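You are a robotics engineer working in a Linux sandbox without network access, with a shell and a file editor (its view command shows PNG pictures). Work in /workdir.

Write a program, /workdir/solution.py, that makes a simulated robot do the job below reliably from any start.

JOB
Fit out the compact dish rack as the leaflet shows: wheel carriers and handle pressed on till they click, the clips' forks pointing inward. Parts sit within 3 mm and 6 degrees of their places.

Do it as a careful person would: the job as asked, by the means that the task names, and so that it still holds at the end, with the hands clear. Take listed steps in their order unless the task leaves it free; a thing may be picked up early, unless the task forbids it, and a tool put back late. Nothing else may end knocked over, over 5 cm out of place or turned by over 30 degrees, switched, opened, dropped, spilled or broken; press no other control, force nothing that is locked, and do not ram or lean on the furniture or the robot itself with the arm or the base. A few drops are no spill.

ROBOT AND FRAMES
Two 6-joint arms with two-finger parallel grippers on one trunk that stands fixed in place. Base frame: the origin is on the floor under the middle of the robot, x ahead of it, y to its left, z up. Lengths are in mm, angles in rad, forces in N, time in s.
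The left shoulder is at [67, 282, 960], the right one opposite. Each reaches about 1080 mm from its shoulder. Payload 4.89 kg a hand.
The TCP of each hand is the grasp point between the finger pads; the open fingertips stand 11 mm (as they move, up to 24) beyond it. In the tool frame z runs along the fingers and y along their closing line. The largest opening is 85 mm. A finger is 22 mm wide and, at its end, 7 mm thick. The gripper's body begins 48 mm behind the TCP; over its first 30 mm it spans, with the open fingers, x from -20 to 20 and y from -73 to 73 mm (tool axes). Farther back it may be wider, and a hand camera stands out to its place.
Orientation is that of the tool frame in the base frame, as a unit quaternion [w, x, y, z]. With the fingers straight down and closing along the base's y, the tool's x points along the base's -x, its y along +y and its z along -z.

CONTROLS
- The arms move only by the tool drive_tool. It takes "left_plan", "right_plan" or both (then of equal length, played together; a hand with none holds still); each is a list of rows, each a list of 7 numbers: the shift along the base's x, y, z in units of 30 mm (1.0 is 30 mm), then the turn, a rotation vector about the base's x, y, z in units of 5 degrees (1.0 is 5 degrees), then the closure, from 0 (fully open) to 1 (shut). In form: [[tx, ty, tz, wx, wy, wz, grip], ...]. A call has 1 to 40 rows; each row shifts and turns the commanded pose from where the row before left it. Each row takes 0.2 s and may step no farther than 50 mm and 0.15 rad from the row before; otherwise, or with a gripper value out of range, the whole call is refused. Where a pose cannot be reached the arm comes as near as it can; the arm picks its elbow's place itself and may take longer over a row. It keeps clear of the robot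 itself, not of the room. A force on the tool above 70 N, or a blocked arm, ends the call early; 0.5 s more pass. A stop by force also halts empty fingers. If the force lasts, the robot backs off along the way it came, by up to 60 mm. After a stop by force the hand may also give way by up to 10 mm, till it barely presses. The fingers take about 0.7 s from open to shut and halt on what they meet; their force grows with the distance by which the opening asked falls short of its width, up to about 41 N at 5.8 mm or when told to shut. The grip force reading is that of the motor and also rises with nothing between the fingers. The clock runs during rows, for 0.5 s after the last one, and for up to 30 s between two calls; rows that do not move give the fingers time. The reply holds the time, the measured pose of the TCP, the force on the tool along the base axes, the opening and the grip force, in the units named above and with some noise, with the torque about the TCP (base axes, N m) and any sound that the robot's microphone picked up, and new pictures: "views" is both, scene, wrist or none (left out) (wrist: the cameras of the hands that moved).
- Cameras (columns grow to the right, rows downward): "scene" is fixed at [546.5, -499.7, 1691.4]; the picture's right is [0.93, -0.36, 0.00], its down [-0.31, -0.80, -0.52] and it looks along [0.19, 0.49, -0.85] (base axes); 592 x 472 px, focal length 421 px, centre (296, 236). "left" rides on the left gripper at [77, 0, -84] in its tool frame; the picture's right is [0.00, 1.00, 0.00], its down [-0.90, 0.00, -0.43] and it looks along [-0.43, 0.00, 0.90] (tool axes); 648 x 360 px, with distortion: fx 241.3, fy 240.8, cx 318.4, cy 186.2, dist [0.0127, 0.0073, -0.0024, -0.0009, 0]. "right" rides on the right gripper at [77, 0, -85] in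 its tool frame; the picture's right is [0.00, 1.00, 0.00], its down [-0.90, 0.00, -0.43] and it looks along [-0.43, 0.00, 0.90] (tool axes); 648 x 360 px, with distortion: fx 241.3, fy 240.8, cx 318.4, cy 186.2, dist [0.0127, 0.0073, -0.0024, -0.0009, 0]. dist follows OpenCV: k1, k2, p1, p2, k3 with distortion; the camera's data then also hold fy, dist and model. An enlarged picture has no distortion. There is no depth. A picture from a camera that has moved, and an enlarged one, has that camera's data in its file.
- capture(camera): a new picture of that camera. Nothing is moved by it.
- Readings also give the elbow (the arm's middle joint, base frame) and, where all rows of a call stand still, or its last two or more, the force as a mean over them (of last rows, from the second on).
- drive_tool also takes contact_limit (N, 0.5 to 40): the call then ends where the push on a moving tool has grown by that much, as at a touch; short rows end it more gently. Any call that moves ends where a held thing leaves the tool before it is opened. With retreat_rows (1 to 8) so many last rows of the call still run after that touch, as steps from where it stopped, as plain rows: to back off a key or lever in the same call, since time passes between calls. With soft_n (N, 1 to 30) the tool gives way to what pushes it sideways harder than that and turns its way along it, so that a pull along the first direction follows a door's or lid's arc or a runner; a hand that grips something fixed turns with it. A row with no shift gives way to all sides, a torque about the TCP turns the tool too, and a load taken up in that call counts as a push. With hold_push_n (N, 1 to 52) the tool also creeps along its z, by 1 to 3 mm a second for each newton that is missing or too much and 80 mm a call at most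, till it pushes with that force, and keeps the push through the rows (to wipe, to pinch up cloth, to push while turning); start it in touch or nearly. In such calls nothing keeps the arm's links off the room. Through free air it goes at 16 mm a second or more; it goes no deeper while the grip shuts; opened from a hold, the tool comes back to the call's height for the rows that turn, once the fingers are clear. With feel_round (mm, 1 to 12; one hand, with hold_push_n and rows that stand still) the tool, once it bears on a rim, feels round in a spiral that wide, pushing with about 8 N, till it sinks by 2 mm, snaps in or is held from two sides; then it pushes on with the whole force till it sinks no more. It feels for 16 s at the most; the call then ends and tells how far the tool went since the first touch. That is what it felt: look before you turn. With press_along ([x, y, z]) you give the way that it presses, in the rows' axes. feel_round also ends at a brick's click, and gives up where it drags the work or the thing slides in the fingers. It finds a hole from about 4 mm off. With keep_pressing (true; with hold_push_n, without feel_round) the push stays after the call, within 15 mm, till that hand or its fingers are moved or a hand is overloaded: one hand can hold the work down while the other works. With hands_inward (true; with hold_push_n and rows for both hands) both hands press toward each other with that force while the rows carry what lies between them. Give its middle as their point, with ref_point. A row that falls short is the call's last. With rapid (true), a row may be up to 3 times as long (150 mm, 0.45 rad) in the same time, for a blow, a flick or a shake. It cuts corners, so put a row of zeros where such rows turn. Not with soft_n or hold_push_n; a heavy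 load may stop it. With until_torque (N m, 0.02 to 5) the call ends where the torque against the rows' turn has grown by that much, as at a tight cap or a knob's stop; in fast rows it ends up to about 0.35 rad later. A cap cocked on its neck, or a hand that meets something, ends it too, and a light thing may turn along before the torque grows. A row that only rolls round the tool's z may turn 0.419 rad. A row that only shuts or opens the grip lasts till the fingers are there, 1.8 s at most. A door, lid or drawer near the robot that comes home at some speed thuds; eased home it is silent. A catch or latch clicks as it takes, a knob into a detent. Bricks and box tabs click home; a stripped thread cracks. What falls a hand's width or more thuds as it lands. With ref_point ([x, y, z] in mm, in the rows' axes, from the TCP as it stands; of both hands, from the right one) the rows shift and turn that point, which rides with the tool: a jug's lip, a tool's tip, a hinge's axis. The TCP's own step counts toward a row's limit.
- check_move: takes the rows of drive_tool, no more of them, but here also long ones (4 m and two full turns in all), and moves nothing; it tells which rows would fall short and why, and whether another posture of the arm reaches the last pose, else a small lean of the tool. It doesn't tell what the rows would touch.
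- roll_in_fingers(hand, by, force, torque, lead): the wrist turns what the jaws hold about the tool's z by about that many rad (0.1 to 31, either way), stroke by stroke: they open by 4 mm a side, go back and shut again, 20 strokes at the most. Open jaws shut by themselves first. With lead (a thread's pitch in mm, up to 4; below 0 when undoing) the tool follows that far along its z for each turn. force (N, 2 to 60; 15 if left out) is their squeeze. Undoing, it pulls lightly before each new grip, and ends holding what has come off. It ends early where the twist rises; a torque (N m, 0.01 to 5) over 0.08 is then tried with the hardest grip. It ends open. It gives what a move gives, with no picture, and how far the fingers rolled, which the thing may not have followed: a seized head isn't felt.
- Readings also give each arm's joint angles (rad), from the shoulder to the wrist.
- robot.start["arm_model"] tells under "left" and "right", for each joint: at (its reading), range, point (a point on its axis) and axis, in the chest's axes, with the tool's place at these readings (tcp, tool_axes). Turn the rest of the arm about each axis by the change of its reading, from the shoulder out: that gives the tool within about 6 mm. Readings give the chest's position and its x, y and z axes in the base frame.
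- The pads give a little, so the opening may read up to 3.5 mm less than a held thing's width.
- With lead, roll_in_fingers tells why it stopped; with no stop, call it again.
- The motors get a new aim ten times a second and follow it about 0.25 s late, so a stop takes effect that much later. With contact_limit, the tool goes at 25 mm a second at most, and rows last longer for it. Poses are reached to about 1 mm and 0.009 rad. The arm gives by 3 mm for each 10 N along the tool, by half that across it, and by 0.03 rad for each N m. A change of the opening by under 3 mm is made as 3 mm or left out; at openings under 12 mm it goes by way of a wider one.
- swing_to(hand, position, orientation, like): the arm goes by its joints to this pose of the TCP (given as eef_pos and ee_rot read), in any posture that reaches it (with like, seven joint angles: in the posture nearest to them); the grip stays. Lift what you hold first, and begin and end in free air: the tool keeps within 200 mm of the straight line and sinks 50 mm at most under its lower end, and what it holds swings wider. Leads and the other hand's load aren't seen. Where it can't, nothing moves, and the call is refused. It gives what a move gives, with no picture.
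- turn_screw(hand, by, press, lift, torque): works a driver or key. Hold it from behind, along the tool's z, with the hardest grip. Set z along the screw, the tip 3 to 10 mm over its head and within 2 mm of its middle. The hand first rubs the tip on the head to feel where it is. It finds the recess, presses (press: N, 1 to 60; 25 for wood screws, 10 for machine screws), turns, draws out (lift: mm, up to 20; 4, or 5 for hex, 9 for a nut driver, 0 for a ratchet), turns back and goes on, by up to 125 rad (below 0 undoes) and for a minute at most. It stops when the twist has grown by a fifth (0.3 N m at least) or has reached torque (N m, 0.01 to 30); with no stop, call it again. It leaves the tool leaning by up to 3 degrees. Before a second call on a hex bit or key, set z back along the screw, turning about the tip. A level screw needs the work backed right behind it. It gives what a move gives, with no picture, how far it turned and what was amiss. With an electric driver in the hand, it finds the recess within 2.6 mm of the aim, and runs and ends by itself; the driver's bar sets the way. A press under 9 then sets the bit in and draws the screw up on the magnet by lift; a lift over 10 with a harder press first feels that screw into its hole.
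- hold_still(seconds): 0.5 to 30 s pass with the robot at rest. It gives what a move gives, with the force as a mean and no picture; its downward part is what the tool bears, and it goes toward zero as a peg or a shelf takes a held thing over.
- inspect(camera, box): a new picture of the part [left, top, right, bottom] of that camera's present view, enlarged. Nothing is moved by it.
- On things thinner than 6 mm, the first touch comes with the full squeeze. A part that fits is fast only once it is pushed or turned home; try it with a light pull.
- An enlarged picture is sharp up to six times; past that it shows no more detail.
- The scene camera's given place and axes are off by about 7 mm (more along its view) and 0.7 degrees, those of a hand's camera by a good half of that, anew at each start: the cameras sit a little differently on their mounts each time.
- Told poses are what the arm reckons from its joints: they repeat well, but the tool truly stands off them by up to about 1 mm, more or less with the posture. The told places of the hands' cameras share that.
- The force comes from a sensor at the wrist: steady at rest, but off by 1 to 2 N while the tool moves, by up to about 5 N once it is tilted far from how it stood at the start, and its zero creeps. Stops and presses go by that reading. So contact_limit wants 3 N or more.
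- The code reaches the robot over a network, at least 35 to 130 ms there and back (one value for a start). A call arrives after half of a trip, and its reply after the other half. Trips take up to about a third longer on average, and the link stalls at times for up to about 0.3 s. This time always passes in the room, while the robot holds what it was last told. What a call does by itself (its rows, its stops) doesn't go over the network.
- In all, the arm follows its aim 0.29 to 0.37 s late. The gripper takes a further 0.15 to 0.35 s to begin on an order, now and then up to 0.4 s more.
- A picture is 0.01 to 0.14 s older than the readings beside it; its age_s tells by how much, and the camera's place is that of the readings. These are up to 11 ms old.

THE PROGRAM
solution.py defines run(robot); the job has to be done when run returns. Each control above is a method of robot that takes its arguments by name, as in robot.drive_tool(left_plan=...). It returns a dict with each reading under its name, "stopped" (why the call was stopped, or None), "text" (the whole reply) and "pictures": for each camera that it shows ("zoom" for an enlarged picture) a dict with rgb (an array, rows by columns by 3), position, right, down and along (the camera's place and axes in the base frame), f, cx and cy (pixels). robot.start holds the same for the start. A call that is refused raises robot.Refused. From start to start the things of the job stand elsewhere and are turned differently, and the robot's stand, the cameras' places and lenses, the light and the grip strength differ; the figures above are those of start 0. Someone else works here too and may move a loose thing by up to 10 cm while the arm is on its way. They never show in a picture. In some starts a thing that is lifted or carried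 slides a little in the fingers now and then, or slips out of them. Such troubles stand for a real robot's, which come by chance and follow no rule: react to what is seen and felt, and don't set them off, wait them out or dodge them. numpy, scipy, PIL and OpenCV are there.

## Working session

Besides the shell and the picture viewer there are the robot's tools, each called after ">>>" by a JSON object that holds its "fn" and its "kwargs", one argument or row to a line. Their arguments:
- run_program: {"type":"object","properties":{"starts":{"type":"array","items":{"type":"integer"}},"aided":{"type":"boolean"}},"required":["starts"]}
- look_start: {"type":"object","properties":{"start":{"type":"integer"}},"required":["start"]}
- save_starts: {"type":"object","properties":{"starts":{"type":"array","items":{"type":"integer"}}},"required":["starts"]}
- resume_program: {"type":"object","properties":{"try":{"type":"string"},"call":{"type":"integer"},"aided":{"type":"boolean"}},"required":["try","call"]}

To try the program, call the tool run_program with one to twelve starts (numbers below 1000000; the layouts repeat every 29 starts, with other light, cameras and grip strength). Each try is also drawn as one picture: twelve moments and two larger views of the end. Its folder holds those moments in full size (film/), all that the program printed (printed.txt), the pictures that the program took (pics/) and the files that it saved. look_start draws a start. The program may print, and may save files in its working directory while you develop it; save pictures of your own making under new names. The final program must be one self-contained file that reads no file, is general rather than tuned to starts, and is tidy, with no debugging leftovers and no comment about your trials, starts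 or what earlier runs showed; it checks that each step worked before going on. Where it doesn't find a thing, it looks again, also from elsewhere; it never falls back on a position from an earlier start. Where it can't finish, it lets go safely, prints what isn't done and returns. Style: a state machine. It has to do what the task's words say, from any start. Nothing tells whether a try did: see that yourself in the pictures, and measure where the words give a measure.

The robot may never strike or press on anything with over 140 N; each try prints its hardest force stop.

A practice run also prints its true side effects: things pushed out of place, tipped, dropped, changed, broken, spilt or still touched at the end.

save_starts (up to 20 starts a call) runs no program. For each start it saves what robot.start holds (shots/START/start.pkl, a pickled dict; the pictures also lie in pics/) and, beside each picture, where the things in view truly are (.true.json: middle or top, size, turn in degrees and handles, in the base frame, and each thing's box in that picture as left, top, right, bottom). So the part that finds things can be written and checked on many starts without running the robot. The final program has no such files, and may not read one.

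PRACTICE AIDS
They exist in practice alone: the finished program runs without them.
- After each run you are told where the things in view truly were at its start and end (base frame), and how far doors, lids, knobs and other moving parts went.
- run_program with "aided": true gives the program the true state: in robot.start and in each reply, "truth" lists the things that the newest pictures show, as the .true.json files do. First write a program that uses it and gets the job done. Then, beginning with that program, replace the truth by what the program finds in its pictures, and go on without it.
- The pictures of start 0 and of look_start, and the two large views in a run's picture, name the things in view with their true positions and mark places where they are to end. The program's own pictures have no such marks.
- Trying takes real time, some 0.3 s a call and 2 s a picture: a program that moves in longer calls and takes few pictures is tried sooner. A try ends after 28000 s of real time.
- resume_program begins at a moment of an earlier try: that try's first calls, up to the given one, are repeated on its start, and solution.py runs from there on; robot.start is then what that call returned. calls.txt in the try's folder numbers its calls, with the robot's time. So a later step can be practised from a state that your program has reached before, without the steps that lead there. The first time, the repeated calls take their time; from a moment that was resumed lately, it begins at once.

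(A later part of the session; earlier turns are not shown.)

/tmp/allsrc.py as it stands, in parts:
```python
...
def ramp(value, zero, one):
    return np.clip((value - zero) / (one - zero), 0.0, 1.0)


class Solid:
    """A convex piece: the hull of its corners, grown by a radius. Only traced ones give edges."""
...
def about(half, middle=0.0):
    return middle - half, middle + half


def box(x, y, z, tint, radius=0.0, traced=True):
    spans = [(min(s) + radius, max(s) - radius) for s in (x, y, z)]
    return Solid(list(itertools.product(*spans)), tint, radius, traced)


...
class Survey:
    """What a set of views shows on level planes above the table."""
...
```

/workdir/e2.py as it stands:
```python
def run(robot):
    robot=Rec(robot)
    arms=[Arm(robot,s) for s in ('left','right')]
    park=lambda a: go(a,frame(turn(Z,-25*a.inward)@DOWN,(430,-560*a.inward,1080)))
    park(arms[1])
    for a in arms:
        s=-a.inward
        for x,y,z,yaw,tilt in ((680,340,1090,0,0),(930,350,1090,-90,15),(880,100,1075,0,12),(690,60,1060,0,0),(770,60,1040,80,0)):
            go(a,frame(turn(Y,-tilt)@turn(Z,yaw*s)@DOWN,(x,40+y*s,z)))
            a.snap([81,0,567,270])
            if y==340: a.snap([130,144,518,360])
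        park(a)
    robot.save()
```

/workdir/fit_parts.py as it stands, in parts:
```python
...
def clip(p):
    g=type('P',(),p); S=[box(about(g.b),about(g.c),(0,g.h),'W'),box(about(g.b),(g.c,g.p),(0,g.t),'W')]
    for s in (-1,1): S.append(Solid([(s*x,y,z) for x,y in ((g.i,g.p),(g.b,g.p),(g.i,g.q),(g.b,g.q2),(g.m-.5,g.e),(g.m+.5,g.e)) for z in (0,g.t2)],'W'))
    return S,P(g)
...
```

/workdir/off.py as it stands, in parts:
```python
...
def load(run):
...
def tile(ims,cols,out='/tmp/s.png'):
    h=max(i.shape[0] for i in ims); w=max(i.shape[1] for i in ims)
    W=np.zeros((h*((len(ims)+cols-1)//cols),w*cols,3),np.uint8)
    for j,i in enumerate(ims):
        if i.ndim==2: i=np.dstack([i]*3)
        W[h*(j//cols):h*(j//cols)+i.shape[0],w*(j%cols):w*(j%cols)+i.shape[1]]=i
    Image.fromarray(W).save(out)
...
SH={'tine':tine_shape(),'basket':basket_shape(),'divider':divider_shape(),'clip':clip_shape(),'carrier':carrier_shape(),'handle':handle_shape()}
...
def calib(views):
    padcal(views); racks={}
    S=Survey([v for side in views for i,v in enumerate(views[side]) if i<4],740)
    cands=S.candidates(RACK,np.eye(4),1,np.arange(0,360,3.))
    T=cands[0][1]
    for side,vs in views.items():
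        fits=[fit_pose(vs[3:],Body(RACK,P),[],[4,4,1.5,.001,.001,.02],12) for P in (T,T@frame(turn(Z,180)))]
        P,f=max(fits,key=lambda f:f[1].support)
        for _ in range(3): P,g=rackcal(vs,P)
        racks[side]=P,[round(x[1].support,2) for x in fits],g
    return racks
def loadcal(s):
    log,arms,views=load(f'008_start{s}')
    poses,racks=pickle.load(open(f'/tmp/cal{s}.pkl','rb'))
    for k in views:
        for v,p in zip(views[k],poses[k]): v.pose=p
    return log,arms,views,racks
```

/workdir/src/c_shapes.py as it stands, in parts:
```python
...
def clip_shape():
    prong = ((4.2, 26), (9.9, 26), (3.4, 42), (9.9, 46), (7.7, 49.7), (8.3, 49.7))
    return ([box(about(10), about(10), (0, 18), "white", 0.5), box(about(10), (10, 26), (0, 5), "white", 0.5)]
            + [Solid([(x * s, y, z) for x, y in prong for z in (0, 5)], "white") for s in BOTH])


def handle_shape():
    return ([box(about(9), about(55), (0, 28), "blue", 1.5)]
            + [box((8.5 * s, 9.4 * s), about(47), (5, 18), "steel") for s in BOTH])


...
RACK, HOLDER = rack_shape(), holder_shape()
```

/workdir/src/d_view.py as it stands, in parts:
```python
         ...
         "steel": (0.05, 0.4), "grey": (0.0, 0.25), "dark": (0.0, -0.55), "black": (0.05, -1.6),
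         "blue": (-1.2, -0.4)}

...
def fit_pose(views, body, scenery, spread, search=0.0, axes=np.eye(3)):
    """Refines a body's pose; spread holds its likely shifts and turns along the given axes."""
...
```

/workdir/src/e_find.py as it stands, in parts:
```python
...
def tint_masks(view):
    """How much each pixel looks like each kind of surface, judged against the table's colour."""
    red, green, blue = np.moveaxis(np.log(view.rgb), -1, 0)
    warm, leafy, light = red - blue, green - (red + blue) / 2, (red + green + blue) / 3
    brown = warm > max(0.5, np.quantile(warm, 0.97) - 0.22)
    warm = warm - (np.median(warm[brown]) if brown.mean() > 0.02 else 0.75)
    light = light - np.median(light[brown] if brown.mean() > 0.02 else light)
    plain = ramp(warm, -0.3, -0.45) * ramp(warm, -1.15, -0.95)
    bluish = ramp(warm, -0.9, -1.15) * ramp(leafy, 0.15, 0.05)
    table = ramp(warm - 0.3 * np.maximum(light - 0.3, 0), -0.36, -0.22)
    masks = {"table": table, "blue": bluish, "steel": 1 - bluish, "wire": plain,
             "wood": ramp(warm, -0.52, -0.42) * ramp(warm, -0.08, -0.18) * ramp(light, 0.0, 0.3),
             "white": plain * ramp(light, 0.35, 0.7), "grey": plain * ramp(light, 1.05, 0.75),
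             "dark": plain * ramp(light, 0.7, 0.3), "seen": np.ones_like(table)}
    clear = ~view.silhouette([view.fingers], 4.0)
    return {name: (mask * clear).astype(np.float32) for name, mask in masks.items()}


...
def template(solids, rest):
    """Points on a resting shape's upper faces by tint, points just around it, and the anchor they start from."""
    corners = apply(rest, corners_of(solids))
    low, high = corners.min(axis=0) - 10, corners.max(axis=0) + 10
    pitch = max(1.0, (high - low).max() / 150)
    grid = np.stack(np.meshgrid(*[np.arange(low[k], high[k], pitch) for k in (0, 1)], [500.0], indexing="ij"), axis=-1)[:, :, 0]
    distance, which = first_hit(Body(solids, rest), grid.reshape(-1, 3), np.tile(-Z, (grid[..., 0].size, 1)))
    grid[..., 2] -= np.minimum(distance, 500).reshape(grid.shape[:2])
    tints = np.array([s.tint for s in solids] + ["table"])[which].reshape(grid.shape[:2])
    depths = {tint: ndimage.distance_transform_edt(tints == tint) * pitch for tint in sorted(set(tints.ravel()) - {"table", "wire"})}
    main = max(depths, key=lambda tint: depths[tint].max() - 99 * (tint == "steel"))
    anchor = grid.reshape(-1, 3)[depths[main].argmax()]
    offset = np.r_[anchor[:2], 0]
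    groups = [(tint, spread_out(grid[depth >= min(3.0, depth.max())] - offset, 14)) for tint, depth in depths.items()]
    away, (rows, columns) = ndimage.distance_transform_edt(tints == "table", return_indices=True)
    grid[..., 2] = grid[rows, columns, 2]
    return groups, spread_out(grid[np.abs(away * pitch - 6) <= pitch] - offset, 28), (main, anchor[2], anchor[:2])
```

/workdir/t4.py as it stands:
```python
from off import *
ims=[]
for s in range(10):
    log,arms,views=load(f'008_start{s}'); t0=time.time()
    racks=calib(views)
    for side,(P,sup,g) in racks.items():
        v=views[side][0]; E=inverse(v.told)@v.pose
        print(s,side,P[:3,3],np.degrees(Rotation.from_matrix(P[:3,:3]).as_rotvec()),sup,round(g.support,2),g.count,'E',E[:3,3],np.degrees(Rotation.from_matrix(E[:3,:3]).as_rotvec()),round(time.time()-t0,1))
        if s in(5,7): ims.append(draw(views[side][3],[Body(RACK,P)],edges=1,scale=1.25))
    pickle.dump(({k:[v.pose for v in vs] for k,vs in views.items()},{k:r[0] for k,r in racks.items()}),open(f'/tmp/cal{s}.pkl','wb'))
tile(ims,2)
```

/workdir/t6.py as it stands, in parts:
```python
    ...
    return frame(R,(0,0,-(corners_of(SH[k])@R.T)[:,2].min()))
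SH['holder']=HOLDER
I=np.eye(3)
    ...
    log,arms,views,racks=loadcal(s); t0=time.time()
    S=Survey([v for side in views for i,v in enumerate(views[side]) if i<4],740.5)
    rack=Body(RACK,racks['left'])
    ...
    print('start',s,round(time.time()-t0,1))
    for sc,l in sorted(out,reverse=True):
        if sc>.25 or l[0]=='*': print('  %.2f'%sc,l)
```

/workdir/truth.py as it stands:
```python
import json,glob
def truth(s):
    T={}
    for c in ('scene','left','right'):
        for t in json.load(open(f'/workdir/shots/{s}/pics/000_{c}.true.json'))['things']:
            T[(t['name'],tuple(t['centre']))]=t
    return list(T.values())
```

>>> {"fn": "run_program", "kwargs": {
  "starts": [0,1,2,3,4,5,6,7,8,9],
  "aided": true
}}

```text
start 0: the program ran to its end; ended at 50 s after 25 calls; force stops 0; side effects: none; picture: runs/012_start0/film.png
truly, at the start (base frame, mm): tine row middle [704.0, 398.0, 772.0], turned -4.0 degrees; tine row middle [782.0, 368.0, 772.0], turned 165.0 degrees; tine row middle [1006.0, 211.0, 772.0], turned -3.0 degrees; tine row middle [882.0, 378.0, 772.0], turned 7.0 degrees; tine row middle [955.0, 326.0, 772.0], turned 179.0 degrees; narrow cutlery basket middle [921.0, -364.0, 777.0], turned 109.0 degrees; basket divider middle [885.0, -192.0, 791.0], turned 0.0 degrees; basket divider middle [885.0, -232.0, 791.0], turned 0.0 degrees; basket divider middle [885.0, -269.0, 791.0], turned 0.0 degrees; stem glass clip middle [609.0, -54.0, 749.0], turned 150.0 degrees; stem glass clip middle [1074.0, -176.0, 749.0], turned -117.0 degrees; wheel carrier middle [657.0, -219.0, 750.0], turned -121.0 degrees; wheel carrier middle [690.0, -354.0, 750.0], turned 78.0 degrees; wheel carrier middle [966.0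, -50.0, 750.0], turned -2.0 degrees; wheel carrier middle [748.0, -226.0, 763.0], turned -8.0 degrees; rack handle middle [649.0, 342.0, 754.0], turned -101.0 degrees
truly, at the end (base frame, mm): tine row middle [704.0, 398.0, 772.0], turned -4.0 degrees; tine row middle [782.0, 368.0, 772.0], turned 165.0 degrees; tine row middle [1006.0, 211.0, 772.0], turned -3.0 degrees; tine row middle [882.0, 378.0, 772.0], turned 7.0 degrees; tine row middle [955.0, 326.0, 772.0], turned 179.0 degrees; narrow cutlery basket middle [921.0, -364.0, 777.0], turned 109.0 degrees; basket divider middle [885.0, -192.0, 791.0], turned 0.0 degrees; basket divider middle [885.0, -232.0, 791.0], turned 0.0 degrees; basket divider middle [885.0, -269.0, 791.0], turned 0.0 degrees; stem glass clip middle [609.0, -54.0, 749.0], turned 150.0 degrees; stem glass clip middle [1074.0, -176.0, 749.0], turned -117.0 degrees; wheel carrier middle [657.0, -219.0, 750.0], turned -121.0 degrees; wheel carrier middle [690.0, -354.0, 750.0], turned 78.0 degrees; wheel carrier middle [966.0, -50.0, 750.0], turned -2.0 degrees; wheel carrier middle [748.0, -226.0, 763.0], turned -8.0 degrees; rack handle middle [649.0, 342.0, 754.0], turned -101.0 degrees

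start 1: the program ran to its end; ended at 50 s after 25 calls; force stops 0; side effects: none; picture: runs/012_start1/film.png
truly, at the start (base frame, mm): tine row middle [746.0, 308.0, 772.0], turned 0.0 degrees; tine row middle [803.0, 349.0, 772.0], turned -4.0 degrees; tine row middle [864.0, 324.0, 772.0], turned -1.0 degrees; tine row middle [909.0, 304.0, 772.0], turned 0.0 degrees; tine row middle [1048.0, 313.0, 772.0], turned -136.0 degrees; narrow cutlery basket middle [917.0, -392.0, 777.0], turned -85.0 degrees; basket divider middle [918.0, -239.0, 791.0], turned 4.0 degrees; basket divider middle [920.0, -279.0, 791.0], turned 4.0 degrees; basket divider middle [923.0, -316.0, 791.0], turned 4.0 degrees; stem glass clip middle [671.0, -358.0, 749.0], turned -161.0 degrees; stem glass clip middle [725.0, -427.0, 749.0], turned -111.0 degrees; wheel carrier middle [671.0, -237.0, 750.0], turned 176.0 degrees; wheel carrier middle [748.0, -292.0, 763.0], turned 17.0 degrees; wheel carrier middle [801.0, -268.0, 763.0], turned -5.0 degrees; wheel carrier middle [851.0, -263.0, 763.0], turned 0.0 degrees; rack handle middle [708.0, 284.0, 754.0], turned -90.0 degrees
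truly, at the end (base frame, mm): tine row middle [746.0, 308.0, 772.0], turned 0.0 degrees; tine row middle [803.0, 349.0, 772.0], turned -4.0 degrees; tine row middle [864.0, 324.0, 772.0], turned -1.0 degrees; tine row middle [909.0, 304.0, 772.0], turned 0.0 degrees; tine row middle [1048.0, 313.0, 772.0], turned -136.0 degrees; narrow cutlery basket middle [917.0, -392.0, 777.0], turned -85.0 degrees; basket divider middle [918.0, -239.0, 791.0], turned 4.0 degrees; basket divider middle [920.0, -279.0, 791.0], turned 4.0 degrees; basket divider middle [923.0, -316.0, 791.0], turned 4.0 degrees; stem glass clip middle [671.0, -358.0, 749.0], turned -161.0 degrees; stem glass clip middle [725.0, -427.0, 749.0], turned -111.0 degrees; wheel carrier middle [671.0, -237.0, 750.0], turned 176.0 degrees; wheel carrier middle [748.0, -292.0, 763.0], turned 17.0 degrees; wheel carrier middle [801.0, -268.0, 763.0], turned -5.0 degrees; wheel carrier middle [851.0, -263.0, 763.0], turned 0.0 degrees; rack handle middle [708.0, 284.0, 754.0], turned -90.0 degrees

start 2: the program ran to its end; ended at 51 s after 25 calls; force stops 0; side effects: none; picture: runs/012_start2/film.png
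truly, at the start (base frame, mm): tine row middle [656.0, 382.0, 772.0], turned 1.0 degrees; tine row middle [721.0, 359.0, 772.0], turned 1.0 degrees; tine row middle [801.0, 348.0, 772.0], turned -2.0 degrees; tine row middle [860.0, 344.0, 772.0], turned 7.0 degrees; tine row middle [1022.0, 392.0, 772.0], turned 118.0 degrees; narrow cutlery basket middle [927.0, -372.0, 777.0], turned -107.0 degrees; basket divider middle [867.0, -188.0, 791.0], turned 6.0 degrees; basket divider middle [871.0, -228.0, 791.0], turned 6.0 degrees; basket divider middle [874.0, -265.0, 791.0], turned 6.0 degrees; stem glass clip middle [666.0, -324.0, 749.0], turned -84.0 degrees; stem glass clip middle [997.0, -246.0, 749.0], turned -118.0 degrees; wheel carrier middle [627.0, -222.0, 750.0], turned 35.0 degrees; wheel carrier middle [744.0, -245.0, 763.0], turned -4.0 degrees; wheel carrier middle [759.0, -374.0, 750.0], turned -59.0 degrees; wheel carrier middle [964.0, 19.0, 750.0], turned 29.0 degrees; rack handle middle [601.0, 254.0, 749.0], turned 86.0 degrees
truly, at the end (base frame, mm): tine row middle [656.0, 382.0, 772.0], turned 1.0 degrees; tine row middle [721.0, 359.0, 772.0], turned 1.0 degrees; tine row middle [801.0, 348.0, 772.0], turned -2.0 degrees; tine row middle [860.0, 344.0, 772.0], turned 7.0 degrees; tine row middle [1022.0, 392.0, 772.0], turned 118.0 degrees; narrow cutlery basket middle [927.0, -372.0, 777.0], turned -107.0 degrees; basket divider middle [867.0, -188.0, 791.0], turned 6.0 degrees; basket divider middle [871.0, -228.0, 791.0], turned 6.0 degrees; basket divider middle [874.0, -265.0, 791.0], turned 6.0 degrees; stem glass clip middle [666.0, -324.0, 749.0], turned -84.0 degrees; stem glass clip middle [997.0, -246.0, 749.0], turned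 -118.0 degrees; wheel carrier middle [627.0, -222.0, 750.0], turned 35.0 degrees; wheel carrier middle [744.0, -245.0, 763.0], turned -4.0 degrees; wheel carrier middle [759.0, -374.0, 750.0], turned -59.0 degrees; wheel carrier middle [964.0, 19.0, 750.0], turned 29.0 degrees; rack handle middle [601.0, 254.0, 749.0], turned 86.0 degrees
right True None (np.float64(1.568438714135828), np.float64(0.36913670398842247)) [-0.71 -0.28  1.97  0.    0.    0.27] [-0.703, -0.276, 0.0, 1.967, 1.688, 1.573, -0.265]

start 3: the program ran to its end; ended at 50 s after 25 calls; force stops 0; side effects: none; picture: runs/012_start3/film.png
truly, at the start (base frame, mm): tine row middle [697.0, 457.0, 772.0], turned 1.0 degrees; tine row middle [759.0, 460.0, 772.0], turned -2.0 degrees; tine row middle [812.0, 470.0, 772.0], turned -6.0 degrees; tine row middle [865.0, 453.0, 772.0], turned 2.0 degrees; tine row middle [993.0, 405.0, 772.0], turned -88.0 degrees; narrow cutlery basket middle [842.0, -268.0, 777.0], turned -93.0 degrees; basket divider middle [885.0, -92.0, 791.0], turned 0.0 degrees; basket divider middle [885.0, -132.0, 791.0], turned 0.0 degrees; basket divider middle [885.0, -169.0, 791.0], turned 0.0 degrees; stem glass clip middle [649.0, -206.0, 749.0], turned -90.0 degrees; stem glass clip middle [689.0, -278.0, 749.0], turned 178.0 degrees; wheel carrier middle [632.0, -123.0, 750.0], turned 135.0 degrees; wheel carrier middle [975.0, -134.0, 750.0], turned 13.0 degrees; wheel carrier middle [737.0, -146.0, 763.0], turned 13.0 degrees; wheel carrier middle [802.0, -126.0, 763.0], turned -5.0 degrees; rack handle middle [627.0, 484.0, 749.0], turned -68.0 degrees
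truly, at the end (base frame, mm): tine row middle [697.0, 457.0, 772.0], turned 1.0 degrees; tine row middle [759.0, 460.0, 772.0], turned -2.0 degrees; tine row middle [812.0, 470.0, 772.0], turned -6.0 degrees; tine row middle [865.0, 453.0, 772.0], turned 2.0 degrees; tine row middle [993.0, 405.0, 772.0], turned -88.0 degrees; narrow cutlery basket middle [842.0, -268.0, 777.0], turned -93.0 degrees; basket divider middle [885.0, -92.0, 791.0], turned 0.0 degrees; basket divider middle [885.0, -132.0, 791.0], turned 0.0 degrees; basket divider middle [885.0, -169.0, 791.0], turned 0.0 degrees; stem glass clip middle [649.0, -206.0, 749.0], turned -90.0 degrees; stem glass clip middle [689.0, -278.0, 749.0], turned 178.0 degrees; wheel carrier middle [632.0, -123.0, 750.0], turned 135.0 degrees; wheel carrier middle [975.0, -134.0, 750.0], turned 13.0 degrees; wheel carrier middle [737.0, -146.0, 763.0], turned 13.0 degrees; wheel carrier middle [802.0, -126.0, 763.0], turned -5.0 degrees; rack handle middle [627.0, 484.0, 749.0], turned -68.0 degrees

start 4: the program ran to its end; ended at 48 s after 25 calls; force stops 0; side effects: none; picture: runs/012_start4/film.png
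truly, at the start (base frame, mm): tine row middle [687.0, 392.0, 772.0], turned -16.0 degrees; tine row middle [767.0, 356.0, 772.0], turned 1.0 degrees; tine row middle [818.0, 366.0, 772.0], turned 2.0 degrees; tine row middle [865.0, 353.0, 772.0], turned 2.0 degrees; tine row middle [947.0, 286.0, 772.0], turned -177.0 degrees; narrow cutlery basket middle [871.0, -379.0, 777.0], turned -88.0 degrees; basket divider middle [883.0, -205.0, 791.0], turned -3.0 degrees; basket divider middle [881.0, -245.0, 791.0], turned -3.0 degrees; basket divider middle [880.0, -281.0, 791.0], turned -3.0 degrees; stem glass clip middle [635.0, -322.0, 749.0], turned -75.0 degrees; stem glass clip middle [715.0, -329.0, 749.0], turned -105.0 degrees; wheel carrier middle [670.0, -218.0, 763.0], turned -6.0 degrees; wheel carrier middle [680.0, -425.0, 750.0], turned -90.0 degrees; wheel carrier middle [771.0, -252.0, 750.0], turned -64.0 degrees; wheel carrier middle [601.0, -219.0, 750.0], turned 171.0 degrees; rack handle middle [604.0, 392.0, 749.0], turned -84.0 degrees
truly, at the end (base frame, mm): tine row middle [687.0, 392.0, 772.0], turned -16.0 degrees; tine row middle [767.0, 356.0, 772.0], turned 1.0 degrees; tine row middle [818.0, 366.0, 772.0], turned 2.0 degrees; tine row middle [865.0, 353.0, 772.0], turned 2.0 degrees; tine row middle [947.0, 286.0, 772.0], turned -177.0 degrees; narrow cutlery basket middle [871.0, -379.0, 777.0], turned -88.0 degrees; basket divider middle [883.0, -205.0, 791.0], turned -3.0 degrees; basket divider middle [881.0, -245.0, 791.0], turned -3.0 degrees; basket divider middle [880.0, -281.0, 791.0], turned -3.0 degrees; stem glass clip middle [635.0, -322.0, 749.0], turned -75.0 degrees; stem glass clip middle [715.0, -329.0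, 749.0], turned -105.0 degrees; wheel carrier middle [670.0, -218.0, 763.0], turned -6.0 degrees; wheel carrier middle [680.0, -425.0, 750.0], turned -90.0 degrees; wheel carrier middle [771.0, -252.0, 750.0], turned -64.0 degrees; wheel carrier middle [601.0, -219.0, 750.0], turned 171.0 degrees; rack handle middle [604.0, 392.0, 749.0], turned -84.0 degrees

start 5: the program ran to its end; ended at 52 s after 25 calls; force stops 0; side effects: none; picture: runs/012_start5/film.png
truly, at the start (base frame, mm): tine row middle [700.0, 433.0, 772.0], turned -2.0 degrees; tine row middle [761.0, 393.0, 772.0], turned -2.0 degrees; tine row middle [835.0, 415.0, 772.0], turned -4.0 degrees; tine row middle [951.0, 275.0, 772.0], turned -169.0 degrees; tine row middle [1069.0, 439.0, 772.0], turned -118.0 degrees; narrow cutlery basket middle [880.0, -326.0, 777.0], turned -87.0 degrees; basket divider middle [934.0, -139.0, 791.0], turned -4.0 degrees; basket divider middle [931.0, -179.0, 791.0], turned -4.0 degrees; basket divider middle [928.0, -216.0, 791.0], turned -4.0 degrees; stem glass clip middle [635.0, -178.0, 749.0], turned -1.0 degrees; stem glass clip middle [713.0, -327.0, 749.0], turned -107.0 degrees; wheel carrier middle [696.0, -217.0, 763.0], turned -15.0 degrees; wheel carrier middle [965.0, -16.0, 750.0], turned 47.0 degrees; wheel carrier middle [758.0, -179.0, 763.0], turned -9.0 degrees; wheel carrier middle [845.0, -188.0, 763.0], turned -28.0 degrees; rack handle middle [645.0, 362.0, 749.0], turned -92.0 degrees
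truly, at the end (base frame, mm): tine row middle [700.0, 433.0, 772.0], turned -2.0 degrees; tine row middle [761.0, 393.0, 772.0], turned -2.0 degrees; tine row middle [835.0, 415.0, 772.0], turned -4.0 degrees; tine row middle [951.0, 275.0, 772.0], turned -169.0 degrees; tine row middle [1069.0, 439.0, 772.0], turned -118.0 degrees; narrow cutlery basket middle [880.0, -326.0, 777.0], turned -87.0 degrees; basket divider middle [934.0, -139.0, 791.0], turned -4.0 degrees; basket divider middle [931.0, -179.0, 791.0], turned -4.0 degrees; basket divider middle [928.0, -216.0, 791.0], turned -4.0 degrees; stem glass clip middle [635.0, -178.0, 749.0], turned -1.0 degrees; stem glass clip middle [713.0, -327.0, 749.0], turned -107.0 degrees; wheel carrier middle [696.0, -217.0, 763.0], turned -15.0 degrees; wheel carrier middle [965.0, -16.0, 750.0], turned 47.0 degrees; wheel carrier middle [758.0, -179.0, 763.0], turned -9.0 degrees; wheel carrier middle [845.0, -188.0, 763.0], turned -28.0 degrees; rack handle middle [645.0, 362.0, 749.0], turned -92.0 degrees

start 6: the program ran to its end; ended at 51 s after 25 calls; force stops 0; side effects: none; picture: runs/012_start6/film.png
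truly, at the start (base frame, mm): tine row middle [709.0, 359.0, 772.0], turned 0.0 degrees; tine row middle [753.0, 353.0, 772.0], turned -1.0 degrees; tine row middle [801.0, 384.0, 772.0], turned -1.0 degrees; tine row middle [987.0, 332.0, 772.0], turned 4.0 degrees; tine row middle [873.0, 370.0, 772.0], turned 4.0 degrees; narrow cutlery basket middle [903.0, -373.0, 777.0], turned -104.0 degrees; basket divider middle [877.0, -193.0, 791.0], turned -3.0 degrees; basket divider middle [875.0, -233.0, 791.0], turned -3.0 degrees; basket divider middle [873.0, -270.0, 791.0], turned -3.0 degrees; stem glass clip middle [795.0, -252.0, 749.0], turned 170.0 degrees; stem glass clip middle [614.0, -386.0, 749.0], turned -28.0 degrees; wheel carrier middle [638.0, -288.0, 750.0], turned 136.0 degrees; wheel carrier middle [714.0, -245.0, 763.0], turned -5.0 degrees; wheel carrier middle [754.0, -217.0, 763.0], turned 0.0 degrees; wheel carrier middle [991.0, -123.0, 750.0], turned -24.0 degrees; rack handle middle [639.0, 325.0, 749.0], turned -83.0 degrees
truly, at the end (base frame, mm): tine row middle [709.0, 359.0, 772.0], turned 0.0 degrees; tine row middle [753.0, 353.0, 772.0], turned -1.0 degrees; tine row middle [801.0, 384.0, 772.0], turned -1.0 degrees; tine row middle [987.0, 332.0, 772.0], turned 4.0 degrees; tine row middle [873.0, 370.0, 772.0], turned 4.0 degrees; narrow cutlery basket middle [903.0, -373.0, 777.0], turned -104.0 degrees; basket divider middle [877.0, -193.0, 791.0], turned -3.0 degrees; basket divider middle [875.0, -233.0, 791.0], turned -3.0 degrees; basket divider middle [873.0, -270.0, 791.0], turned -3.0 degrees; stem glass clip middle [795.0, -252.0, 749.0], turned 170.0 degrees; stem glass clip middle [614.0, -386.0, 749.0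], turned -28.0 degrees; wheel carrier middle [638.0, -288.0, 750.0], turned 136.0 degrees; wheel carrier middle [714.0, -245.0, 763.0], turned -5.0 degrees; wheel carrier middle [754.0, -217.0, 763.0], turned 0.0 degrees; wheel carrier middle [991.0, -123.0, 750.0], turned -24.0 degrees; rack handle middle [639.0, 325.0, 749.0], turned -83.0 degrees
right True None (np.float64(1.5297058540778117), np.float64(0.2330602647557129)) [-0.71 -0.28  1.97  0.    0.    0.27] [-0.707, -0.279, 0.0, 1.97, 1.688, 1.567, -0.272]

start 7: the program ran to its end; ended at 51 s after 25 calls; force stops 0; side effects: none; picture: runs/012_start7/film.png
truly, at the start (base frame, mm): tine row middle [700.0, 321.0, 772.0], turned -1.0 degrees; tine row middle [746.0, 303.0, 772.0], turned -3.0 degrees; tine row middle [965.0, 122.0, 772.0], turned -1.0 degrees; tine row middle [864.0, 312.0, 772.0], turned 168.0 degrees; tine row middle [993.0, 312.0, 772.0], turned 41.0 degrees; narrow cutlery basket middle [883.0, -400.0, 777.0], turned 97.0 degrees; basket divider middle [873.0, -234.0, 791.0], turned -1.0 degrees; basket divider middle [872.0, -274.0, 791.0], turned -1.0 degrees; basket divider middle [872.0, -311.0, 791.0], turned -1.0 degrees; stem glass clip middle [649.0, -310.0, 749.0], turned -24.0 degrees; stem glass clip middle [677.0, -410.0, 749.0], turned 135.0 degrees; wheel carrier middle [959.0, -185.0, 750.0], turned -169.0 degrees; wheel carrier middle [609.0, -179.0, 750.0], turned -178.0 degrees; wheel carrier middle [737.0, -300.0, 763.0], turned -17.0 degrees; wheel carrier middle [799.0, -263.0, 763.0], turned 2.0 degrees; rack handle middle [644.0, 313.0, 749.0], turned -76.0 degrees
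truly, at the end (base frame, mm): tine row middle [700.0, 321.0, 772.0], turned -1.0 degrees; tine row middle [746.0, 303.0, 772.0], turned -3.0 degrees; tine row middle [965.0, 122.0, 772.0], turned -1.0 degrees; tine row middle [864.0, 312.0, 772.0], turned 168.0 degrees; tine row middle [993.0, 312.0, 772.0], turned 41.0 degrees; narrow cutlery basket middle [883.0, -400.0, 777.0], turned 97.0 degrees; basket divider middle [873.0, -234.0, 791.0], turned -1.0 degrees; basket divider middle [872.0, -274.0, 791.0], turned -1.0 degrees; basket divider middle [872.0, -311.0, 791.0], turned -1.0 degrees; stem glass clip middle [649.0, -310.0, 749.0], turned -24.0 degrees; stem glass clip middle [677.0, -410.0, 749.0], turned 135.0 degrees; wheel carrier middle [959.0, -185.0, 750.0], turned -169.0 degrees; wheel carrier middle [609.0, -179.0, 750.0], turned -178.0 degrees; wheel carrier middle [737.0, -300.0, 763.0], turned -17.0 degrees; wheel carrier middle [799.0, -263.0, 763.0], turned 2.0 degrees; rack handle middle [644.0, 313.0, 749.0], turned -76.0 degrees

start 8: the program ran to its end; ended at 51 s after 25 calls; force stops 0; side effects: none; picture: runs/012_start8/film.png
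truly, at the start (base frame, mm): tine row middle [691.0, 291.0, 772.0], turned 3.0 degrees; tine row middle [740.0, 271.0, 772.0], turned -1.0 degrees; tine row middle [840.0, 275.0, 772.0], turned 3.0 degrees; tine row middle [964.0, 52.0, 772.0], turned 168.0 degrees; tine row middle [1029.0, 274.0, 772.0], turned 121.0 degrees; narrow cutlery basket middle [937.0, -471.0, 777.0], turned -95.0 degrees; basket divider middle [930.0, -293.0, 791.0], turned -8.0 degrees; basket divider middle [925.0, -333.0, 791.0], turned -8.0 degrees; basket divider middle [919.0, -369.0, 791.0], turned -8.0 degrees; stem glass clip middle [784.0, -328.0, 749.0], turned -168.0 degrees; stem glass clip middle [749.0, -428.0, 749.0], turned 30.0 degrees; wheel carrier middle [640.0, -352.0, 763.0], turned 4.0 degrees; wheel carrier middle [708.0, -329.0, 763.0], turned -12.0 degrees; wheel carrier middle [655.0, -477.0, 750.0], turned -93.0 degrees; wheel carrier middle [845.0, -340.0, 763.0], turned 6.0 degrees; rack handle middle [631.0, 221.0, 749.0], turned 101.0 degrees
truly, at the end (base frame, mm): tine row middle [691.0, 291.0, 772.0], turned 3.0 degrees; tine row middle [740.0, 271.0, 772.0], turned -1.0 degrees; tine row middle [840.0, 275.0, 772.0], turned 3.0 degrees; tine row middle [964.0, 52.0, 772.0], turned 168.0 degrees; tine row middle [1029.0, 274.0, 772.0], turned 121.0 degrees; narrow cutlery basket middle [937.0, -471.0, 777.0], turned -95.0 degrees; basket divider middle [930.0, -293.0, 791.0], turned -8.0 degrees; basket divider middle [925.0, -333.0, 791.0], turned -8.0 degrees; basket divider middle [919.0, -369.0, 791.0], turned -8.0 degrees; stem glass clip middle [784.0, -328.0, 749.0], turned -168.0 degrees; stem glass clip middle [749.0, -428.0, 749.0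], turned 30.0 degrees; wheel carrier middle [640.0, -352.0, 763.0], turned 4.0 degrees; wheel carrier middle [708.0, -329.0, 763.0], turned -12.0 degrees; wheel carrier middle [655.0, -477.0, 750.0], turned -93.0 degrees; wheel carrier middle [845.0, -340.0, 763.0], turned 6.0 degrees; rack handle middle [631.0, 221.0, 749.0], turned 101.0 degrees

start 9: the program ran to its end; ended at 49 s after 25 calls; force stops 0; side effects: none; picture: runs/012_start9/film.png
truly, at the start (base frame, mm): tine row middle [699.0, 268.0, 772.0], turned -5.0 degrees; tine row middle [752.0, 248.0, 772.0], turned 3.0 degrees; tine row middle [810.0, 274.0, 772.0], turned 0.0 degrees; tine row middle [884.0, 251.0, 772.0], turned 0.0 degrees; tine row middle [1057.0, 323.0, 772.0], turned 156.0 degrees; narrow cutlery basket middle [913.0, -464.0, 777.0], turned -90.0 degrees; basket divider middle [960.0, -308.0, 791.0], turned -6.0 degrees; basket divider middle [956.0, -348.0, 791.0], turned -6.0 degrees; basket divider middle [952.0, -385.0, 791.0], turned -6.0 degrees; stem glass clip middle [658.0, -456.0, 749.0], turned -58.0 degrees; stem glass clip middle [615.0, -216.0, 749.0], turned 160.0 degrees; wheel carrier middle [642.0, -318.0, 763.0], turned 12.0 degrees; wheel carrier middle [750.0, -454.0, 750.0], turned -164.0 degrees; wheel carrier middle [740.0, -315.0, 750.0], turned 18.0 degrees; wheel carrier middle [937.0, -180.0, 750.0], turned 6.0 degrees; rack handle middle [623.0, 237.0, 754.0], turned -81.0 degrees
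truly, at the end (base frame, mm): tine row middle [699.0, 268.0, 772.0], turned -5.0 degrees; tine row middle [752.0, 248.0, 772.0], turned 3.0 degrees; tine row middle [810.0, 274.0, 772.0], turned 0.0 degrees; tine row middle [884.0, 251.0, 772.0], turned 0.0 degrees; tine row middle [1057.0, 323.0, 772.0], turned 156.0 degrees; narrow cutlery basket middle [913.0, -464.0, 777.0], turned -90.0 degrees; basket divider middle [960.0, -308.0, 791.0], turned -6.0 degrees; basket divider middle [956.0, -348.0, 791.0], turned -6.0 degrees; basket divider middle [952.0, -385.0, 791.0], turned -6.0 degrees; stem glass clip middle [658.0, -456.0, 749.0], turned -58.0 degrees; stem glass clip middle [615.0, -216.0, 749.0], turned 160.0 degrees; wheel carrier middle [642.0, -318.0, 763.0], turned 12.0 degrees; wheel carrier middle [750.0, -454.0, 750.0], turned -164.0 degrees; wheel carrier middle [740.0, -315.0, 750.0], turned 18.0 degrees; wheel carrier middle [937.0, -180.0, 750.0], turned 6.0 degrees; rack handle middle [623.0, 237.0, 754.0], turned -81.0 degrees
```

```bash
cd /workdir
python3 - <<'EOF'
s=open('/workdir/src/c_shapes.py').read()
s=s.replace('''    return ([box(about(10), about(10), (0, 18), "white", 0.5), box(about(10), (10, 26), (0, 5), "white", 0.5)]
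''','''    return ([box(about(10), about(10), (0, 18), "white", 0.5), box(about(10), (10, 26), (0, 5), "white", 0.5),
             box(about(3.8), about(3.8), (18, 18.05), "hole"), box(about(4.3), about(4.3), (-0.05, 0), "hole")]
''')
s=s.replace('''    return ([box(about(9), about(55), (0, 28), "blue", 1.5)]
''','''    return ([box(about(9), about(55), (0, 28), "blue", 1.5), box(about(3), about(25.5), (-0.05, 0), "slot")]
''')
open('/workdir/src/c_shapes.py','w').write(s)
s=open('/workdir/src/d_view.py').read()
s=s.replace('''"blue": (-1.2, -0.4)}''','''"blue": (-1.2, -0.4), "hole": (0.2, 0.0), "slot": (-1.2, -1.6)}''')
open('/workdir/src/d_view.py','w').write(s)
s=open('/workdir/src/e_find.py').read()
s=s.replace('''"dark": plain * ramp(light, 0.7, 0.3), "seen"''','''"dark": plain * ramp(light, 0.7, 0.3), "hole": ramp(light, 1.0, 0.5), "slot": ramp(light, -0.6, -1.1),
             "seen"''')
s=s.replace('''{"table", "wire"}''','''{"table", "wire", "hole", "slot"}''')
open('/workdir/src/e_find.py','w').write(s)
s=open('/workdir/off.py').read()
s=s.replace("load(f'008_start{s}')","load(f'012_start{s}')").replace("enumerate(views[side]) if i<4","enumerate(views[side]) if i!=1").replace("fit_pose(vs[3:]","fit_pose(vs[2:]")
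open('/workdir/off.py','w').write(s)
s=open('/workdir/t6.py').read()
s=s.replace("if i<4","if i!=1").replace("SH['holder']=HOLDER","SH['holder']=HOLDER+[Solid(x.corners+(40*k,0,5),x.tint,x.radius) for k in(-1,0,1) for x in SH['divider']]")
s=s.replace("    for sc,l in sorted(out,reverse=True):\n        if sc>.25 or l[0]=='*': print('  %.2f'%sc,l)","""    seen=set(); n=0
    for sc,l in sorted(out,reverse=True):
        key=l[1:4],tuple((np.array(l[l.index('[')+1:l.index(']')].split(),float)/15).round())
        import re
        p=np.array(l[l.index('[')+1:l.index(']')].split(),float)
        dup=any(np.linalg.norm(p-q)<8 and l[:10]==t for q,t in map(lambda z:(np.array(z[0]),z[1]),seen))
        seen.add((tuple(p),l[:10]))
        if dup: continue
        n+=l[0]=='*' and sc>.3
        if (l[0]=='*' and .2<sc<.5) or (l[0]!='*' and sc>.3) : print('  %.2f'%sc,l)
    print('  found',n)""")
open('/workdir/t6.py','w').write(s)
EOF
sed -i 's/008_start/012_start/' t4.py; python3 t4.py | cut -c1-72; (python3 t6.py 0 1 2 3 4 > /tmp/a.txt & python3 t6.py 5 6 7 8 9 > /tmp/b.txt; wait; cat /tmp/a.txt /tmp/b.txt)
```

```text
0 left [773.73  43.62 741.17] [-0.37  0.11 -0.09] [0.59, 0.57] 0.76 8521
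0 right [774.36  45.82 742.24] [ 0.36 -0.02  0.14] [0.79, 0.75] 0.82 836
1 left [824.48  -4.71 740.33] [-0.2   0.07 -0.14] [0.59, 0.57] 0.75 7783
1 right [825.69  -5.62 740.88] [0.21 0.09 0.15] [0.75, 0.72] 0.84 9571 E
2 left [775.54  43.45 741.44] [-0.38 -0.09 -0.16] [0.64, 0.62] 0.75 8350
2 right [774.6   44.21 740.94] [0.33 0.06 0.06] [0.76, 0.72] 0.83 8152 E
3 left [774.96 143.99 741.49] [-0.26 -0.07 -0.12] [0.75, 0.73] 0.76 9510
3 right [775.01 144.71 740.06] [ 0.26 -0.17  0.14] [0.84, 0.81] 0.86 637
4 left [775.34  45.66 741.12] [-0.14  0.09 -0.1 ] [0.48, 0.47] 0.76 8213
4 right [774.71  42.83 740.58] [0.1  0.04 0.03] [0.79, 0.75] 0.81 8345 E
5 left [774.53  94.37 742.  ] [-0.35  0.   -0.05] [0.61, 0.59] 0.77 9292
5 right [773.07  95.64 739.75] [0.37 0.17 0.05] [0.7, 0.67] 0.84 7440 E 
6 left [775.69  46.16 740.07] [ 0.03 -0.11 -0.15] [0.69, 0.66] 0.76 8235
6 right [774.88  44.11 740.73] [ 0.21 -0.02  0.13] [0.69, 0.66] 0.85 832
7 left [775.05  -2.76 742.23] [-0.09  0.01  0.06] [0.75, 0.72] 0.72 7498
7 right [775.4  -6.4 740.9] [0.15 0.02 0.  ] [0.67, 0.64] 0.77 9387 E [-
8 left [773.8  -55.96 739.86] [ 0.05  0.01 -0.1 ] [0.73, 0.7] 0.72 6210 
8 right [773.95 -54.43 740.47] [0.24 0.01 0.1 ] [0.75, 0.71] 0.82 9760 E
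9 left [774.63 -56.2  740.01] [-0.34 -0.05 -0.16] [0.75, 0.72] 0.76 6229
9 right [773.65 -56.9  742.78] [ 0.05 -0.04  0.02] [0.66, 0.62] 0.81 977
start 0 18.2
  0.49 *handle r0 m0.91 s0.64 l0.83 n194 [649. 344.] d2.4 a0.5
  0.46  handle r0 m0.92 s0.62 l0.81 n190 [650. 349.] d6.9 a0.4
  0.36  clip r1 m0.81 s0.62 l0.73 n144 [1075. -174.] d1.9 a2.6
  0.36  clip r2 m0.80 s0.59 l0.76 n121 [1074. -175.] d1.8 a0.8
  0.35  clip r1 m0.76 s0.65 l0.69 n207 [609. -52.] d1.8 a0.9
  0.32  handle r2 m0.91 s0.53 l0.66 n291 [650. 348.] d5.8 a0.2
  found 12
start 1 17.2
  0.57  clip r1 m0.97 s0.72 l0.82 n107 [ 727. -426.] d2.9 a2.2
  0.49 *basket r0 m0.83 s0.73 l0.81 n695 [ 918. -392.] d2.1 a0.1
  0.45  clip r1 m0.90 s0.65 l0.76 n87 [ 672. -358.] d1.4 a1.5
  0.34  clip r1 m0.99 s0.46 l0.76 n113 [ 735. -429.] d9.9 a4.1
  0.32  handle r2 m0.93 s0.47 l0.75 n475 [708. 284.] d0.4 a0.3
  found 9
start 2 18.1
  0.39 *handle r1 m0.82 s0.59 l0.80 n432 [601. 253.] d1.4 a0.4
  0.37  clip r1 m0.82 s0.66 l0.68 n119 [ 666. -324.] d0.6 a0.8
  0.32  clip r3 m0.81 s0.57 l0.68 n103 [ 666. -324.] d1.5 a0.5
  found 12
start 3 17.8
  0.48 *clip r0 m0.91 s0.77 l0.67 n257 [ 650. -206.] d1.0 a0.1
  0.38  clip r1 m0.78 s0.64 l0.76 n196 [ 688. -278.] d0.7 a3.8
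  found 12
start 4 18.4
  0.41  clip r1 m0.88 s0.68 l0.69 n162 [ 715. -330.] d1.2 a0.3
  0.34  clip r1 m0.83 s0.67 l0.62 n114 [ 634. -323.] d1.3 a0.4
  found 10
start 5 18.0
  0.48 *handle r1 m0.83 s0.70 l0.83 n336 [644. 362.] d1.2 a0.3
  0.42  clip r1 m0.86 s0.69 l0.72 n152 [ 711. -325.] d3.2 a0.1
  0.35  clip r1 m0.87 s0.53 l0.75 n152 [ 719. -328.] d6.0 a0.2
  0.34  clip r3 m0.76 s0.60 l0.75 n115 [ 710. -324.] d3.9 a1.8
  found 11
start 6 17.7
  0.52  clip r1 m0.97 s0.84 l0.64 n55 [ 615. -384.] d2.2 a2.5
  0.50 *handle r1 m0.89 s0.69 l0.81 n323 [640. 326.] d1.4 a0.5
  0.39  clip r3 m0.87 s0.75 l0.60 n43 [ 614. -386.] d1.5 a4.2
  0.35  clip r0 m0.77 s0.68 l0.65 n50 [ 619. -379.] d8.4 a3.7
  found 11
start 7 17.8
  0.64  clip r1 m0.91 s0.92 l0.76 n49 [ 676. -409.] d1.5 a4.2
  0.46 *handle r1 m0.84 s0.68 l0.80 n418 [645. 316.] d2.9 a0.4
  0.41  clip r1 m0.95 s0.63 l0.68 n122 [ 650. -309.] d0.9 a3.6
  found 8
start 8 17.4
  0.49 *handle r1 m0.85 s0.70 l0.83 n490 [630. 220.] d1.7 a0.3
  found 8
start 9 19.6
  0.66  clip r1 m0.98 s0.79 l0.85 n52 [ 658. -455.] d1.1 a6.8
  0.39  handle r2 m0.85 s0.63 l0.72 n448 [623. 236.] d1.1 a0.0
  found 7
```

```bash
cd /workdir && cat > t3.py <<'EOF'
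from off import *
s=int(sys.argv[1])
log,arms,views,racks=loadcal(s)
S=Survey([v for side in views for i,v in enumerate(views[side]) if i!=1],740)
ims=[]
for v,m in zip(S.views,S.masks):
    a=(255*(np.clip(v.rgb-5,0,255)/255)**(1/1.5)).astype(np.uint8)
    b=(np.dstack([m['wood']+m['white'],m['table']*.6+m['white'],m['blue']+m['wire']*.7]).clip(0,1)*255).astype(np.uint8)
    ims+= [cv2.resize(x,None,fx=.6,fy=.6,interpolation=cv2.INTER_AREA) for x in (a,b)]
tile(ims,4)
EOF
python3 t3.py 9
```

```text
(no output)
```

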